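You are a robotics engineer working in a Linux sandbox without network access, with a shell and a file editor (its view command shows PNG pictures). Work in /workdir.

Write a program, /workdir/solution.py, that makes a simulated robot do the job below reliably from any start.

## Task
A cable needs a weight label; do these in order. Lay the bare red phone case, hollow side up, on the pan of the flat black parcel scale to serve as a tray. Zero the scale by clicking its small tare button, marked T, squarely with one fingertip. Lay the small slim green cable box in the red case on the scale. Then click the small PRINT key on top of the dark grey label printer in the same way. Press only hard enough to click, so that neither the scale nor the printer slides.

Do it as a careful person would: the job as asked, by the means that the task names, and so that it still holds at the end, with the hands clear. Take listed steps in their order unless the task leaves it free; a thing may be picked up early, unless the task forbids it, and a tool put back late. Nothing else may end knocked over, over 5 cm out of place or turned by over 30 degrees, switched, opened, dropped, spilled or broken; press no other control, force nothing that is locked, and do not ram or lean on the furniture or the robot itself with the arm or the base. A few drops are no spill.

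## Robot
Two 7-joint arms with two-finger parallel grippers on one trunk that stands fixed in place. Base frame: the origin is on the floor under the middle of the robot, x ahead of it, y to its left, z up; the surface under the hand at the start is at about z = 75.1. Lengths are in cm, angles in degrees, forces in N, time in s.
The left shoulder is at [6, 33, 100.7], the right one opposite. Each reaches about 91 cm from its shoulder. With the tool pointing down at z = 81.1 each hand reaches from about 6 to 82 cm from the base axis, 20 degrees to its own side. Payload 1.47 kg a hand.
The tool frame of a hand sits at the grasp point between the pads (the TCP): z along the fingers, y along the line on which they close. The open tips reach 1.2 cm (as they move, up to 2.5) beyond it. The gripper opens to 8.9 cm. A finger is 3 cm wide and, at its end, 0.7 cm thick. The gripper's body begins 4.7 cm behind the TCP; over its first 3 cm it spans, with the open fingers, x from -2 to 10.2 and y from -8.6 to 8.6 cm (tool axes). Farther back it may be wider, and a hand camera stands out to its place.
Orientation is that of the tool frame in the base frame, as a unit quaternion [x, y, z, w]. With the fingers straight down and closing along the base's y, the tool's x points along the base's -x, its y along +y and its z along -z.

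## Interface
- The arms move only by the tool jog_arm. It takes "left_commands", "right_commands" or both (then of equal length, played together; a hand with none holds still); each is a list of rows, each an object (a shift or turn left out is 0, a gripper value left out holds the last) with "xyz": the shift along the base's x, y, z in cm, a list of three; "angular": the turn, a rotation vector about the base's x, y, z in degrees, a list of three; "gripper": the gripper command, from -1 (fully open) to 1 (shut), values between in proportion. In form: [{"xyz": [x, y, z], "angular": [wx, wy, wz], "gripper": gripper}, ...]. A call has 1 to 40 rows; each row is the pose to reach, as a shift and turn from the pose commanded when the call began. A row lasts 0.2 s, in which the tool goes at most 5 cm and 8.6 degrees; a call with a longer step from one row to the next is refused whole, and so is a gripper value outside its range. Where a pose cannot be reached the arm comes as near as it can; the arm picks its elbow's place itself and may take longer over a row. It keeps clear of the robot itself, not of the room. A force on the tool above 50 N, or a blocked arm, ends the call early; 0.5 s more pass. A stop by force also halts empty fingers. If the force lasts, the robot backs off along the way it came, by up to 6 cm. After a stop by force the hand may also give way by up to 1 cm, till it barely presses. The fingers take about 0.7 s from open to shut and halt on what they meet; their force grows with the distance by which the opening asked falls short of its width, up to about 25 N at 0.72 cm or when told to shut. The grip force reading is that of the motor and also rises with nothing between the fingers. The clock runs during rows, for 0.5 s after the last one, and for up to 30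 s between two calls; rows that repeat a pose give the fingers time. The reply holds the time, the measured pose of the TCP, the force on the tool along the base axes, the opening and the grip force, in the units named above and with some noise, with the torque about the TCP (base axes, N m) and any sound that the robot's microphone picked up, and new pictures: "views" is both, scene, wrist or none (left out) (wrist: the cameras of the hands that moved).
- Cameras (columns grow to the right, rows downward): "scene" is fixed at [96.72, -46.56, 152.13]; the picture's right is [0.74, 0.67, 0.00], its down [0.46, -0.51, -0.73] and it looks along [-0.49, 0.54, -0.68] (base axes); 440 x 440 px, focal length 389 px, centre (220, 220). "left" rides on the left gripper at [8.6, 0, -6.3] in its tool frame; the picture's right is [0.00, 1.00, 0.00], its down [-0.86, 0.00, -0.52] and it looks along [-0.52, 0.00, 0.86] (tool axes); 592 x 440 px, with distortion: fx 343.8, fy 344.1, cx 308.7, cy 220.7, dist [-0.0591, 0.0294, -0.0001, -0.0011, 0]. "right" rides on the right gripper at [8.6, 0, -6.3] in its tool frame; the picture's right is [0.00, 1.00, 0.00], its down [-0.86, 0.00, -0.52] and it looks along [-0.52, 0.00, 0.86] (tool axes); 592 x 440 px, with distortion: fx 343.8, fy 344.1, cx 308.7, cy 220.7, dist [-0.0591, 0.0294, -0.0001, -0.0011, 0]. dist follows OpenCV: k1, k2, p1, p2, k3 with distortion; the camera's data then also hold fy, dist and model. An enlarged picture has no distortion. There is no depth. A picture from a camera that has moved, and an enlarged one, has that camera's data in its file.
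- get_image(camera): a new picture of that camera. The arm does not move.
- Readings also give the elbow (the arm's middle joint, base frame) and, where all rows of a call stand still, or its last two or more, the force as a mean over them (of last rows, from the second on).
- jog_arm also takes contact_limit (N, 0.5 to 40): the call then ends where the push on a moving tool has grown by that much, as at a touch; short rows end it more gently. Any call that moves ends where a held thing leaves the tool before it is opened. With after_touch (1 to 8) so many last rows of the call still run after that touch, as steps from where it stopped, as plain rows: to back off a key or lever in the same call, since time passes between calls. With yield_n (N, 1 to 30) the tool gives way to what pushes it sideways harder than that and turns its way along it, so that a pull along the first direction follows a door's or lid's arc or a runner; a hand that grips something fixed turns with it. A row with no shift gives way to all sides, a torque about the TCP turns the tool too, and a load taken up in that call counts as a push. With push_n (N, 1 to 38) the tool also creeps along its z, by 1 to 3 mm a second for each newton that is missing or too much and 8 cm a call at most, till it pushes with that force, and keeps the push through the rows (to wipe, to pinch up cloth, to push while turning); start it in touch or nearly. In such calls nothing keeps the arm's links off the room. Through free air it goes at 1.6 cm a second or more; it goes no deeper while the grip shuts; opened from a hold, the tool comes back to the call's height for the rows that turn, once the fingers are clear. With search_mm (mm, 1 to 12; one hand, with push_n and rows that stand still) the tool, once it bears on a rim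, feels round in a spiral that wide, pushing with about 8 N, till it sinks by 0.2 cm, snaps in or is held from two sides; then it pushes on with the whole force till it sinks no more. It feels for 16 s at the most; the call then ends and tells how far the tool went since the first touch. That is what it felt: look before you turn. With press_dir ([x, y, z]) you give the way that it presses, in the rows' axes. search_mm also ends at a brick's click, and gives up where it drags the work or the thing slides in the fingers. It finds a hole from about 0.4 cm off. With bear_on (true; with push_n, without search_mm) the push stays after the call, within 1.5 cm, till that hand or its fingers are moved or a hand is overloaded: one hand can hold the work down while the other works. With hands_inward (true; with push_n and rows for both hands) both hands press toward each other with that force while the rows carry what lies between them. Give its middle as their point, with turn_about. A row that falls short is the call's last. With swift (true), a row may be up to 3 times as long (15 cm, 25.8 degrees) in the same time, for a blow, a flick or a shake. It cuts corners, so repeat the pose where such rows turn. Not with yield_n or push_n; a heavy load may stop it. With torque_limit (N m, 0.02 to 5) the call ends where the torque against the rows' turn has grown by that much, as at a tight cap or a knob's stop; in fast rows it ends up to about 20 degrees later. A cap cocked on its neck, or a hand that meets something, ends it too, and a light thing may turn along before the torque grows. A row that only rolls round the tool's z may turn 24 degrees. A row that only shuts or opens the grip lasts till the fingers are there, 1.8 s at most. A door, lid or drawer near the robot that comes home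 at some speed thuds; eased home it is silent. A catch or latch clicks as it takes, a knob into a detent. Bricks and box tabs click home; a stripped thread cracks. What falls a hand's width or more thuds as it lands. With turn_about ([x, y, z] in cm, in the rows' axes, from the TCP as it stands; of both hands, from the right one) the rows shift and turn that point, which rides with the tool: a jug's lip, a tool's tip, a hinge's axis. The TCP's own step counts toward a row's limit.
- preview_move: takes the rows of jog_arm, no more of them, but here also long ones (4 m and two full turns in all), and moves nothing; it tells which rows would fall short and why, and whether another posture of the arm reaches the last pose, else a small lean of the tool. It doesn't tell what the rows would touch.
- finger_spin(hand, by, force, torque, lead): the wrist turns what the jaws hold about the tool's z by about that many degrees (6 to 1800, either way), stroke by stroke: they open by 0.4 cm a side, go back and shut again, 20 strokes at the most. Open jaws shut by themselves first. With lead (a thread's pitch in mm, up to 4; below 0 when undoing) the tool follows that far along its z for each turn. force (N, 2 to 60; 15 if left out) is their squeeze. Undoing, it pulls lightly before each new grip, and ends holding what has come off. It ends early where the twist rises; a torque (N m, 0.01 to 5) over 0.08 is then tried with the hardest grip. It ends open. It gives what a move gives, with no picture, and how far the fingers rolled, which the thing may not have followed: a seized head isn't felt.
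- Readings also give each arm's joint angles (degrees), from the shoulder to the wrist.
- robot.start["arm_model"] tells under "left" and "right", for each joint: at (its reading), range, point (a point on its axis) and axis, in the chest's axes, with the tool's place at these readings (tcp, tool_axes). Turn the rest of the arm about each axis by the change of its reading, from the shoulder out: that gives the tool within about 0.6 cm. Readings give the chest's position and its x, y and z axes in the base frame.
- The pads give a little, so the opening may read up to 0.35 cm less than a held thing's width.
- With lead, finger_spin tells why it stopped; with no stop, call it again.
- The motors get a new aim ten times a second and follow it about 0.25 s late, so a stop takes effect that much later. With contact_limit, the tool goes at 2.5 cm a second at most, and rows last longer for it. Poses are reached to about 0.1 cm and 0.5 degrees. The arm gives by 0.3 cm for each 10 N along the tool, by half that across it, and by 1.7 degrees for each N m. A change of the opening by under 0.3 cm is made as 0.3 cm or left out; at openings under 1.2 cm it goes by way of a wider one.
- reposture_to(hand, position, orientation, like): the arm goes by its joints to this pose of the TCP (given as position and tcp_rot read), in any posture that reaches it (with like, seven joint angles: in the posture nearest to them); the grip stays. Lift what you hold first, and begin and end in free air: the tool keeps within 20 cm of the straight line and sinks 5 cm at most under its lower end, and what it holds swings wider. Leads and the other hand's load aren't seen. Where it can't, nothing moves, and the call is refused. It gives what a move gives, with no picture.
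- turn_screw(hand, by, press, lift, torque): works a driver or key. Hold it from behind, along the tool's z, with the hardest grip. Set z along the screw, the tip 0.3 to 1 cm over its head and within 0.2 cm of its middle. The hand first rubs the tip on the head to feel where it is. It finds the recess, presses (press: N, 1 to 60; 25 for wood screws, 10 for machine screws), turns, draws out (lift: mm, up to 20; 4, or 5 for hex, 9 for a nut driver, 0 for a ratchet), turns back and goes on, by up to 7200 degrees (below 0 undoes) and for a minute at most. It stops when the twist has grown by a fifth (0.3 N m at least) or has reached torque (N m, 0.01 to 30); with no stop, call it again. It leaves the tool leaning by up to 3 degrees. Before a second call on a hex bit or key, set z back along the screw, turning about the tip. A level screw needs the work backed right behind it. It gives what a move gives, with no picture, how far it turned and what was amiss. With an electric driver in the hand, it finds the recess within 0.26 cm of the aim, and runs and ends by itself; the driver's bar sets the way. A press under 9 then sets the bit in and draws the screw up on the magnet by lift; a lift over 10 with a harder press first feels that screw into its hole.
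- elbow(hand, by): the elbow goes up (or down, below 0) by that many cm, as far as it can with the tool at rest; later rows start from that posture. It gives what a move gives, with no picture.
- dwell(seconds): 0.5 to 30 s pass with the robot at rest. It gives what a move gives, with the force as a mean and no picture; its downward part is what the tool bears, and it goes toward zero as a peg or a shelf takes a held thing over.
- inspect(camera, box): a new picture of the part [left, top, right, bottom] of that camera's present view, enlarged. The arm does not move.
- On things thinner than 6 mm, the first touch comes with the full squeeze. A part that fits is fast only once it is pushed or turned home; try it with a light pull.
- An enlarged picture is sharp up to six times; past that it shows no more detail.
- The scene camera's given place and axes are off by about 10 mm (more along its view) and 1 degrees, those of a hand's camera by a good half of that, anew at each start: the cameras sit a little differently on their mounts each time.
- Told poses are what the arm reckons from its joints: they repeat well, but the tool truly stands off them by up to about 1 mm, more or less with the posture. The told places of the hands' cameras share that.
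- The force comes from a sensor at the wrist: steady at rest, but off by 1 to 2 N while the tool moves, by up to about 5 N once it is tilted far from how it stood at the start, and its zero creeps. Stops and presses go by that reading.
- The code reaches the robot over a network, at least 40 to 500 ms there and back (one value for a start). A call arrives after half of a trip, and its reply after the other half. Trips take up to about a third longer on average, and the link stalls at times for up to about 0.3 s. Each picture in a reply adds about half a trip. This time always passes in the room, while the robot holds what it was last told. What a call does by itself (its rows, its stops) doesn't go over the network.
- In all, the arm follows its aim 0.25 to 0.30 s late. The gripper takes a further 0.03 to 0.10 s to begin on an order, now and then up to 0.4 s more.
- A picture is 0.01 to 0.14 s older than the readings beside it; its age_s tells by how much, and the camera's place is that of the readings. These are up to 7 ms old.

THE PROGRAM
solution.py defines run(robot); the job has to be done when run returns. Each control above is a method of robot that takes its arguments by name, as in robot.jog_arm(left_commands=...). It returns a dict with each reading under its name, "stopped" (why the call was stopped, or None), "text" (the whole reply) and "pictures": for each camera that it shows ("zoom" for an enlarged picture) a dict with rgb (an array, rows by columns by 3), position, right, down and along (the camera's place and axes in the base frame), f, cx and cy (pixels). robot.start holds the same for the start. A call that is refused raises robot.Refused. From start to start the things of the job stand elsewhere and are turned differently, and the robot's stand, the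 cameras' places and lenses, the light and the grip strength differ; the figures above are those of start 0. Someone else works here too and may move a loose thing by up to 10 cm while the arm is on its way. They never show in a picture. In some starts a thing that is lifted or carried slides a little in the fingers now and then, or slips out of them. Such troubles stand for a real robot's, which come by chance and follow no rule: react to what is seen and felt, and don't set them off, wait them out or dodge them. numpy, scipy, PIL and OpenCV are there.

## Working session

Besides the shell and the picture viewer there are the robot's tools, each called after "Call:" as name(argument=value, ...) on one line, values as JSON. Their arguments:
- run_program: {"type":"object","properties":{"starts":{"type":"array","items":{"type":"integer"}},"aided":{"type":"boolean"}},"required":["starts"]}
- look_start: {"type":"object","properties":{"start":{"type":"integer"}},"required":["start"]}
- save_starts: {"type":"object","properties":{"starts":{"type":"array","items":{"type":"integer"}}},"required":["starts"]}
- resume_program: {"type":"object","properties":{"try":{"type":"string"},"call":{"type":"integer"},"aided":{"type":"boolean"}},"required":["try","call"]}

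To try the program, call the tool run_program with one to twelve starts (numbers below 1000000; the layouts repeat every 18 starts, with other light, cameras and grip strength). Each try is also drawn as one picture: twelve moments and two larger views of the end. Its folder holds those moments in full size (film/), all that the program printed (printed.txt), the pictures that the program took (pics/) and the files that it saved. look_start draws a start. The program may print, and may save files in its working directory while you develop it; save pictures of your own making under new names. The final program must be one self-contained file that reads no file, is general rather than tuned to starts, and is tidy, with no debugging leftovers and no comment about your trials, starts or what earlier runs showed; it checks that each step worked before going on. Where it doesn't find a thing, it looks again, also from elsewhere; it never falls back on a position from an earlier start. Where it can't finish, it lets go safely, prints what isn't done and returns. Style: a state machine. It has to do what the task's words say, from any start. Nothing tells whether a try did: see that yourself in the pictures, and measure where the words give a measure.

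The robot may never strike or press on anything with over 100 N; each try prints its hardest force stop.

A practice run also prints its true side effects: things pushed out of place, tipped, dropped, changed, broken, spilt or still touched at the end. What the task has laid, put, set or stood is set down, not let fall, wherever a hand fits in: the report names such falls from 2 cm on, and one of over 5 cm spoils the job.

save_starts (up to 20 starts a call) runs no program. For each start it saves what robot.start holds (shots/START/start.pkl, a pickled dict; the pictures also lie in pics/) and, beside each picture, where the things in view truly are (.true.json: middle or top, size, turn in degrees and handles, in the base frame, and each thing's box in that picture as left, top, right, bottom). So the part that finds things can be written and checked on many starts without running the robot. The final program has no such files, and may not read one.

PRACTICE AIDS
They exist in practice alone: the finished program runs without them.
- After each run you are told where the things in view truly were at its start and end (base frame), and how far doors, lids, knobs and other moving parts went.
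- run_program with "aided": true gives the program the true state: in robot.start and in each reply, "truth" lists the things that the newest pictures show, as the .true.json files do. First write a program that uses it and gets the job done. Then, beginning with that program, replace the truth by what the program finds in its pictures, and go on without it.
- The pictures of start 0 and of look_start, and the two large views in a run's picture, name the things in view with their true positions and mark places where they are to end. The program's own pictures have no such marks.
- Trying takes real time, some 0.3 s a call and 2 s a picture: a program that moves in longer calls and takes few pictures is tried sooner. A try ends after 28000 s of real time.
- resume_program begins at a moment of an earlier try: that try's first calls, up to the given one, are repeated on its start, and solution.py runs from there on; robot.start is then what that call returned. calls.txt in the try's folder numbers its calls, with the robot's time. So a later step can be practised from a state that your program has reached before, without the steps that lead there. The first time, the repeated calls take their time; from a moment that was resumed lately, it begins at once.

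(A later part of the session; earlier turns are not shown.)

```bash
cd /workdir && cp dev/final.py solution.py; for r in runs/020_* runs/017_start20{16,30,42}; do echo $r; awk '/-> LAY_/{p=1;printf "  %s:",$4} p&&/ jog /{for(i=1;i<=NF;i++)if($i=="w")printf " %s/%sN",$(i+1),$(i+2)} /SETBACK lay|STATE LAY_/{if(p)print ($1=="SETBACK"?"  SLIP":"");p=0}' $r/trace.txt; done
```

```text
runs/020_start500003
  LAY_CASE: 8.0/19.1N 8.0/19.2N 8.0/18.8N 8.0/18.4N 8.0/18.6N 8.0/18.8N 8.88/0.1N 8.88/0.2N
  LAY_BOX: 3.01/0.1N 2.64/0.0N  SLIP
  LAY_BOX: 2.59/0.0N  SLIP
  LAY_BOX: 2.96/8.1N 2.96/8.1N 2.96/9.4N 2.96/8.1N 2.96/8.1N 2.96/7.9N 4.61/0.1N 4.64/0.1N
runs/020_start601238
  LAY_CASE: 7.99/15.7N 7.99/15.4N 7.99/15.2N 7.99/15.3N 7.99/15.2N 7.99/15.5N 8.88/0.0N 8.88/0.1N
  LAY_BOX: 2.96/8.0N 2.96/8.5N 2.96/8.0N 2.96/7.3N 2.96/7.8N 2.96/8.0N 4.59/0.0N 4.59/0.0N
runs/020_start623457
  LAY_CASE: 7.99/18.6N 7.99/18.1N 7.66/0.0N  SLIP
  LAY_BOX: 2.97/7.4N 2.97/8.0N 2.97/8.3N 2.97/8.6N 2.97/7.8N 2.97/8.6N 4.59/0.1N 4.59/0.0N
runs/020_start712349
  LAY_CASE: 7.99/18.8N 7.99/18.4N 7.99/19.3N 7.99/18.8N 7.99/18.8N 7.99/18.2N 8.88/0.1N 8.88/0.0N
  LAY_BOX: 2.95/7.6N 2.95/7.2N 2.59/0.2N  SLIP
  LAY_BOX: 2.95/7.1N 2.95/7.0N 2.95/7.0N 2.95/7.2N 2.95/7.1N 2.95/6.9N 4.63/0.0N 4.61/0.0N
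runs/017_start2016
  LAY_CASE: 8.0/19.0N 8.0/18.9N 8.0/18.7N 8.0/18.8N 8.0/19.0N 8.0/19.0N 8.87/0.2N 8.87/0.1N
  LAY_BOX: 2.96/7.5N 2.96/7.4N 2.96/7.6N 2.96/7.0N 2.96/7.0N 2.96/7.8N 4.64/0.1N 4.64/0.2N
runs/017_start2030
  LAY_CASE: 7.99/18.1N 7.99/18.8N 7.99/18.4N 7.99/19.0N 7.99/18.7N 7.99/18.5N 8.87/0.0N 8.87/0.0N
  LAY_BOX: 2.95/8.7N 2.95/9.2N 2.65/0.0N  SLIP
  LAY_BOX: 2.95/7.4N 2.95/7.5N 2.95/7.8N 2.95/7.6N 2.95/7.1N 2.95/7.6N 4.64/0.1N 4.64/0.1N
runs/017_start2042
  LAY_CASE: 8.02/17.6N 8.02/18.1N 8.02/18.6N 8.02/18.1N 8.02/18.4N 8.02/18.0N 8.89/0.0N 8.89/0.0N
  LAY_BOX: 2.96/7.4N 2.96/7.8N 2.96/8.2N 2.96/8.0N 2.96/7.9N 2.96/8.2N 4.6/0.2N 4.64/0.0N
```

```bash
cd /workdir && cmp solution.py runs/019_start712349/solution.py && echo "same as tested" && tail -5 solution.py
```

```text
same as tested
        arm.move_to(above)


def run(robot):
    Job(robot).run()
```

Call:
run_program(starts=[90004,90006,90013,90014,180006,180014])

```text
start 90004: the program ran to its end; ended at 187 s after 123 calls; force stops 0; side effects: none; picture: runs/021_start90004/film.png
truly, at the start (base frame, cm): bare phone case middle [27.4, 15.9, 75.3], turned -17.0 degrees; parcel scale pan top [46.9, -3.2, 76.5], turned -86.0 degrees; parcel scale tare button middle [36.9, -9.4, 76.6], slid to -0.0 (shut 0.0, open 0.2); cable box middle [27.1, 32.1, 75.6], turned -14.0 degrees; red phone case top [27.4, 15.9, 74.9], turned -17.0 degrees; print key middle [84.5, 15.7, 82.9], slid to -0.0 (shut 0.0, open 0.2); parcel scale middle [45.1, -3.3, 75.6], turned -86.0 degrees; empty yellow-topped sleeve middle [57.9, 27.1, 74.8]; bare phone case middle [54.6, 39.4, 75.3], turned -82.0 degrees; screen glass middle [59.9, -15.3, 75.7], turned -86.0 degrees; customer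 phone middle [59.9, -15.3, 75.2], turned -86.0 degrees; packed phone case middle [59.1, 14.2, 75.3], turned -86.0 degrees; bare phone case middle [53.9, 48.9, 75.3], turned -88.0 degrees
truly, at the end (base frame, cm): bare phone case middle [46.8, -3.1, 77.1], turned 4.0 degrees; parcel scale pan top [46.9, -3.2, 76.5], turned -86.0 degrees; parcel scale tare button middle [36.9, -9.4, 76.6], slid to -0.0 (shut 0.0, open 0.2); cable box middle [46.9, -3.0, 77.6], turned 4.0 degrees; red phone case top [46.8, -3.1, 76.7], turned 4.0 degrees; print key middle [84.5, 15.7, 82.9], slid to -0.0 (shut 0.0, open 0.2); bare phone case middle [53.9, 48.9, 75.3], turned -88.0 degrees
truly, parts that move: parcel scale tare button slides from 0 (shut) to 2 (open) mm: -0 at the start, -0 to 2 on the way, -0 at the end; print key slides from 0 (shut) to 2 (open) mm: -0 at the start, -0 to 1.5 on the way, -0 at the end; curing lamp start key slides from 0 (shut) to 2 (open) mm: -0 at the start, -0 to -0 on the way, -0 at the end; curing lamp drawer slides from 0 (shut) to 175 (open) mm: 0 at the start, 0 to 0 on the way, 0 at the end; label printer lid turns from 0 (shut) to 105 (open) degrees: -0 at the start, -0 to -0 on the way, -0 at the end; sealer time dial turns from -45 (shut) to 45 (open) degrees: -45 at the start, -45 to -45 on the way, -45 at the end
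TAKE_BOX: the cable box is not where it was
Done: the cable is weighed and its label printed.

start 90006: the program ran to its end; ended at 182 s after 116 calls; force stops 0; side effects: none; picture: runs/021_start90006/film.png
truly, at the start (base frame, cm): bare phone case middle [29.2, -9.5, 75.4], turned 1.0 degrees; parcel scale pan top [49.8, -16.7, 76.7], turned -84.0 degrees; parcel scale tare button middle [40.0, -23.3, 76.8], slid to -0.0 (shut 0.0, open 0.2); cable box middle [39.3, 20.4, 75.8], turned 10.0 degrees; red phone case top [29.2, -9.5, 75.1], turned 1.0 degrees; print key middle [86.8, 3.3, 83.1], slid to -0.0 (shut 0.0, open 0.2); parcel scale middle [48.0, -16.9, 75.8], turned -84.0 degrees; screen glass middle [63.2, -28.4, 75.9], turned -84.0 degrees; customer phone middle [63.2, -28.4, 75.3], turned -84.0 degrees; packed phone case middle [61.5, 1.0, 75.5], turned -84.0 degrees; sponge middle [63.5, -41.5, 76.5]; empty yellow-topped sleeve middle [59.9, 13.9, 75.0]; bare phone case middle [56.2, 26.1, 75.4], turned -80.0 degrees; bare phone case middle [55.2, 35.6, 75.4], turned -86.0 degrees
truly, at the end (base frame, cm): bare phone case middle [49.8, -16.0, 77.2], turned 6.0 degrees; parcel scale pan top [49.8, -16.7, 76.7], turned -84.0 degrees; parcel scale tare button middle [40.0, -23.3, 76.8], slid to -0.0 (shut 0.0, open 0.2); cable box middle [49.8, -16.1, 77.8], turned 6.0 degrees; red phone case top [49.8, -16.0, 76.9], turned 6.0 degrees; print key middle [86.8, 3.3, 83.1], slid to -0.0 (shut 0.0, open 0.2)
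truly, parts that move: parcel scale tare button slides from 0 (shut) to 2 (open) mm: -0 at the start, -0 to 2 on the way, -0 at the end; print key slides from 0 (shut) to 2 (open) mm: -0 at the start, -0 to 1.5 on the way, -0 at the end; curing lamp start key slides from 0 (shut) to 2 (open) mm: -0 at the start, -0 to -0 on the way, -0 at the end; curing lamp drawer slides from 0 (shut) to 175 (open) mm: 0 at the start, 0 to 0 on the way, 0 at the end; label printer lid turns from 0 (shut) to 105 (open) degrees: -0 at the start, -0 to -0 on the way, -0 at the end; sealer time dial turns from -45 (shut) to 45 (open) degrees: -45 at the start, -45 to -45 on the way, -45 at the end; sealer arm turns from -20 (shut) to 0 (open) degrees: -20 at the start, -20 to -20 on the way, -20 at the end
Done: the cable is weighed and its label printed.

start 90013: the program ran to its end; ended at 179 s after 114 calls; force stops 0; side effects: none; picture: runs/021_start90013/film.png
truly, at the start (base frame, cm): bare phone case middle [36.8, 14.2, 76.3], turned 37.0 degrees; parcel scale pan top [45.9, -7.2, 77.6], turned -88.0 degrees; parcel scale tare button middle [35.8, -13.1, 77.7], slid to -0.0 (shut 0.0, open 0.2); cable box middle [28.3, 48.1, 76.7], turned 58.0 degrees; red phone case top [36.8, 14.2, 76.0], turned 37.0 degrees; print key middle [84.1, 10.7, 84.0], slid to -0.0 (shut 0.0, open 0.2); parcel scale middle [44.1, -7.2, 76.7], turned -88.0 degrees; packed phone case middle [58.7, 9.9, 76.4], turned -88.0 degrees; bare phone case middle [54.8, 35.2, 76.3], turned -84.0 degrees; screen glass middle [58.7, -19.6, 76.8], turned -88.0 degrees; empty yellow-topped sleeve middle [57.8, 22.9, 75.9]; customer phone middle [58.7, -19.6, 76.2], turned -88.0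 degrees; bare phone case middle [54.4, 44.7, 76.3], turned -90.0 degrees
truly, at the end (base frame, cm): bare phone case middle [45.8, -6.9, 78.1], turned 3.0 degrees; parcel scale pan top [45.9, -7.2, 77.6], turned -88.0 degrees; parcel scale tare button middle [35.8, -13.1, 77.7], slid to -0.0 (shut 0.0, open 0.2); cable box middle [45.8, -7.1, 78.7], turned 3.0 degrees; red phone case top [45.8, -6.9, 77.8], turned 3.0 degrees; print key middle [84.1, 10.7, 84.0], slid to -0.0 (shut 0.0, open 0.2); bare phone case middle [54.4, 44.7, 76.3], turned -90.0 degrees; desk charger middle [61.0, 65.5, 77.6], turned -88.0 degrees
truly, parts that move: parcel scale tare button slides from 0 (shut) to 2 (open) mm: -0 at the start, -0 to 1.9 on the way, -0 at the end; print key slides from 0 (shut) to 2 (open) mm: -0 at the start, -0 to 1.5 on the way, -0 at the end; curing lamp start key slides from 0 (shut) to 2 (open) mm: -0 at the start, -0 to -0 on the way, -0 at the end; curing lamp drawer slides from 0 (shut) to 175 (open) mm: 0 at the start, 0 to 0 on the way, 0 at the end; label printer lid turns from 0 (shut) to 105 (open) degrees: -0 at the start, -0 to -0 on the way, -0 at the end; sealer time dial turns from -45 (shut) to 45 (open) degrees: -45 at the start, -45 to -45 on the way, -45 at the end; sealer arm turns from -20 (shut) to 0 (open) degrees: -20 at the start, -20 to -20 on the way, -20 at the end
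Done: the cable is weighed and its label printed.

start 90014: the program ran to its end; ended at 190 s after 111 calls; force stops 0; side effects: none; picture: runs/021_start90014/film.png
truly, at the start (base frame, cm): bare phone case middle [34.4, -5.3, 75.9], turned 172.0 degrees; parcel scale pan top [46.8, -23.7, 77.1], turned -89.0 degrees; parcel scale tare button middle [36.6, -29.4, 77.3], slid to -0.0 (shut 0.0, open 0.2); cable box middle [23.6, 15.0, 76.2], turned -3.0 degrees; red phone case top [34.4, -5.3, 75.5], turned 172.0 degrees; print key middle [85.4, -6.7, 83.6], slid to -0.0 (shut 0.0, open 0.2); empty yellow-topped sleeve middle [59.4, 6.0, 75.5]; bare phone case middle [56.7, 18.5, 75.9], turned -85.0 degrees; screen glass middle [59.3, -36.5, 76.3], turned -89.0 degrees; parcel scale middle [45.0, -23.8, 76.2], turned -89.0 degrees; packed phone case middle [59.9, -6.9, 75.9], turned -89.0 degrees; customer phone middle [59.3, -36.5, 75.8], turned -89.0 degrees; sponge middle [58.6, -49.5, 77.0]; bare phone case middle [56.5, 28.0, 75.9], turned -91.0 degrees; sealer time dial middle [67.6, 30.7, 78.7], turned to -45.0 degrees (shut -45.0, open 45.0); curing lamp start key middle [82.6, -25.2, 81.6], slid to -0.0 (shut 0.0, open 0.2)
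truly, at the end (base frame, cm): bare phone case middle [47.0, -23.5, 77.7], turned -179.0 degrees; parcel scale pan top [46.8, -23.7, 77.1], turned -89.0 degrees; parcel scale tare button middle [36.6, -29.4, 77.3], slid to -0.0 (shut 0.0, open 0.2); cable box middle [47.1, -23.4, 78.2], turned 1.0 degrees; red phone case top [47.0, -23.5, 77.3], turned -179.0 degrees; print key middle [85.4, -6.7, 83.6], slid to -0.0 (shut 0.0, open 0.2); sponge middle [58.6, -49.5, 77.0]
truly, parts that move: parcel scale tare button slides from 0 (shut) to 2 (open) mm: -0 at the start, -0 to 2 on the way, -0 at the end; print key slides from 0 (shut) to 2 (open) mm: -0 at the start, -0 to 1.5 on the way, -0 at the end; sealer time dial turns from -45 (shut) to 45 (open) degrees: -45 at the start, -45 to -45 on the way, -45 at the end; curing lamp start key slides from 0 (shut) to 2 (open) mm: -0 at the start, -0 to -0 on the way, -0 at the end; label printer lid turns from 0 (shut) to 105 (open) degrees: -0 at the start, -0 to -0 on the way, -0 at the end; curing lamp drawer slides from 0 (shut) to 175 (open) mm: 0 at the start, 0 to 0 on the way, 0 at the end; sealer arm turns from -20 (shut) to 0 (open) degrees: -20 at the start, -20 to -20 on the way, -20 at the end
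Done: the cable is weighed and its label printed.

start 180006: the program ran to its end; ended at 217 s after 116 calls; force stops 0; side effects: none; picture: runs/021_start180006/film.png
truly, at the start (base frame, cm): bare phone case middle [29.2, -9.5, 74.6], turned 1.0 degrees; parcel scale pan top [49.8, -16.7, 75.8], turned -84.0 degrees; parcel scale tare button middle [40.0, -23.3, 75.9], slid to -0.0 (shut 0.0, open 0.2); cable box middle [39.3, 20.4, 74.9], turned 10.0 degrees; red phone case top [29.2, -9.5, 74.2], turned 1.0 degrees; print key middle [86.8, 3.3, 82.3], slid to -0.0 (shut 0.0, open 0.2); empty yellow-topped sleeve middle [59.9, 13.9, 74.2]; parcel scale middle [48.0, -16.9, 74.9], turned -84.0 degrees; screen glass middle [63.2, -28.4, 75.0], turned -84.0 degrees; customer phone middle [63.2, -28.4, 74.5], turned -84.0 degrees; packed phone case middle [61.5, 1.0, 74.6], turned -84.0 degrees; bare phone case middle [56.2, 26.1, 74.6], turned -80.0 degrees; sponge middle [63.5, -41.5, 75.6]; bare phone case middle [55.2, 35.6, 74.6], turned -86.0 degrees; sealer time dial middle [66.1, 39.2, 77.4], turned to -45.0 degrees (shut -45.0, open 45.0)
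truly, at the end (base frame, cm): bare phone case middle [49.7, -16.3, 76.4], turned 6.0 degrees; parcel scale pan top [49.8, -16.7, 75.8], turned -84.0 degrees; parcel scale tare button middle [40.0, -23.3, 75.9], slid to -0.0 (shut 0.0, open 0.2); cable box middle [49.7, -16.4, 76.9], turned 6.0 degrees; red phone case top [49.7, -16.3, 76.0], turned 6.0 degrees; print key middle [86.8, 3.3, 82.3], slid to -0.0 (shut 0.0, open 0.2)
truly, parts that move: parcel scale tare button slides from 0 (shut) to 2 (open) mm: -0 at the start, -0 to 2 on the way, -0 at the end; print key slides from 0 (shut) to 2 (open) mm: -0 at the start, -0 to 1.5 on the way, -0 at the end; sealer time dial turns from -45 (shut) to 45 (open) degrees: -45 at the start, -45 to -45 on the way, -45 at the end; curing lamp start key slides from 0 (shut) to 2 (open) mm: -0 at the start, -0 to -0 on the way, -0 at the end; curing lamp drawer slides from 0 (shut) to 175 (open) mm: 0 at the start, 0 to 0 on the way, 0 at the end; label printer lid turns from 0 (shut) to 105 (open) degrees: -0 at the start, -0 to -0 on the way, -0 at the end; sealer arm turns from -20 (shut) to 0 (open) degrees: -20 at the start, -20 to -20 on the way, -20 at the end
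Done: the cable is weighed and its label printed.

start 180014: the program ran to its end; ended at 170 s after 107 calls; force stops 0; side effects: none; picture: runs/021_start180014/film.png
truly, at the start (base frame, cm): bare phone case middle [34.4, -5.3, 76.3], turned 172.0 degrees; parcel scale pan top [46.8, -23.7, 77.5], turned -89.0 degrees; parcel scale tare button middle [36.6, -29.4, 77.6], slid to -0.0 (shut 0.0, open 0.2); cable box middle [23.6, 15.0, 76.6], turned -3.0 degrees; red phone case top [34.4, -5.3, 75.9], turned 172.0 degrees; print key middle [85.4, -6.7, 84.0], slid to -0.0 (shut 0.0, open 0.2); empty yellow-topped sleeve middle [59.4, 6.0, 75.9]; bare phone case middle [56.7, 18.5, 76.3], turned -85.0 degrees; packed phone case middle [59.9, -6.9, 76.3], turned -89.0 degrees; parcel scale middle [45.0, -23.8, 76.6], turned -89.0 degrees; bare phone case middle [56.5, 28.0, 76.3], turned -91.0 degrees
truly, at the end (base frame, cm): bare phone case middle [46.8, -23.6, 78.1], turned -179.0 degrees; parcel scale pan top [46.8, -23.7, 77.5], turned -89.0 degrees; parcel scale tare button middle [36.6, -29.4, 77.6], slid to -0.0 (shut 0.0, open 0.2); cable box middle [46.8, -23.6, 78.6], turned 1.0 degrees; red phone case top [46.8, -23.6, 77.7], turned -179.0 degrees; print key middle [85.4, -6.7, 84.0], slid to -0.0 (shut 0.0, open 0.2); sponge middle [58.6, -49.5, 77.3]
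truly, parts that move: parcel scale tare button slides from 0 (shut) to 2 (open) mm: -0 at the start, -0 to 1.8 on the way, -0 at the end; print key slides from 0 (shut) to 2 (open) mm: -0 at the start, -0 to 1.5 on the way, -0 at the end; sealer time dial turns from -45 (shut) to 45 (open) degrees: -45 at the start, -45 to -45 on the way, -45 at the end; curing lamp start key slides from 0 (shut) to 2 (open) mm: -0 at the start, -0 to -0 on the way, -0 at the end; label printer lid turns from 0 (shut) to 105 (open) degrees: -0 at the start, -0 to -0 on the way, -0 at the end; curing lamp drawer slides from 0 (shut) to 175 (open) mm: 0 at the start, 0 to 0 on the way, 0 at the end; sealer arm turns from -20 (shut) to 0 (open) degrees: -20 at the start, -20 to -20 on the way, -20 at the end
Done: the cable is weighed and its label printed.
```

```bash
cd /workdir && python3 dev/proof.py runs/021_* && cmp solution.py runs/021_start90004/solution.py && echo same
```

```text
same
```

View /workdir/dev/s.jpg

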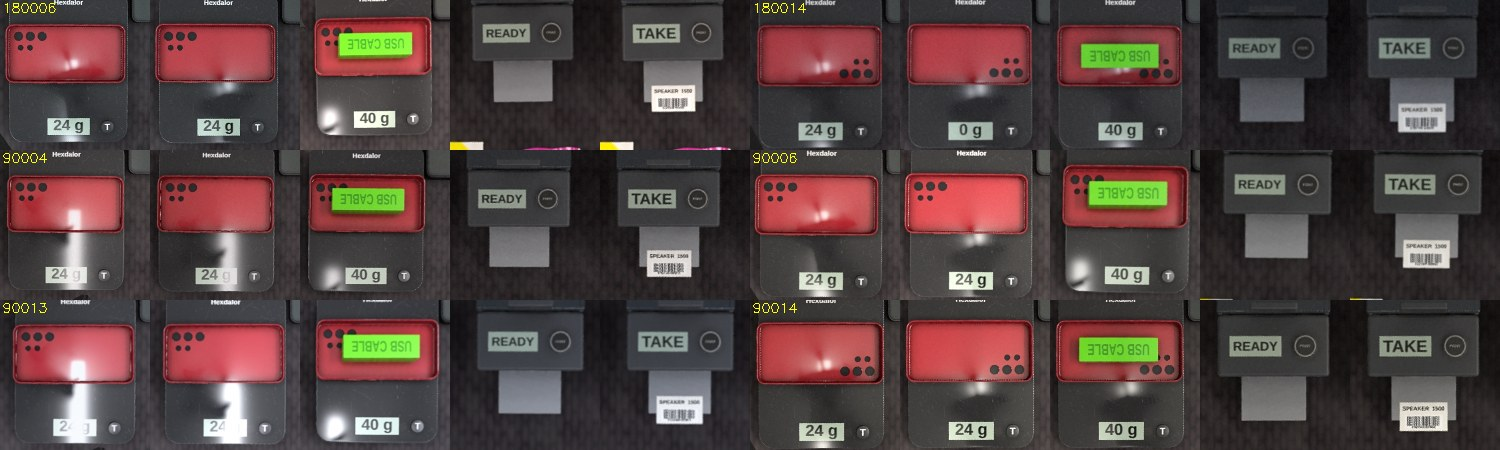

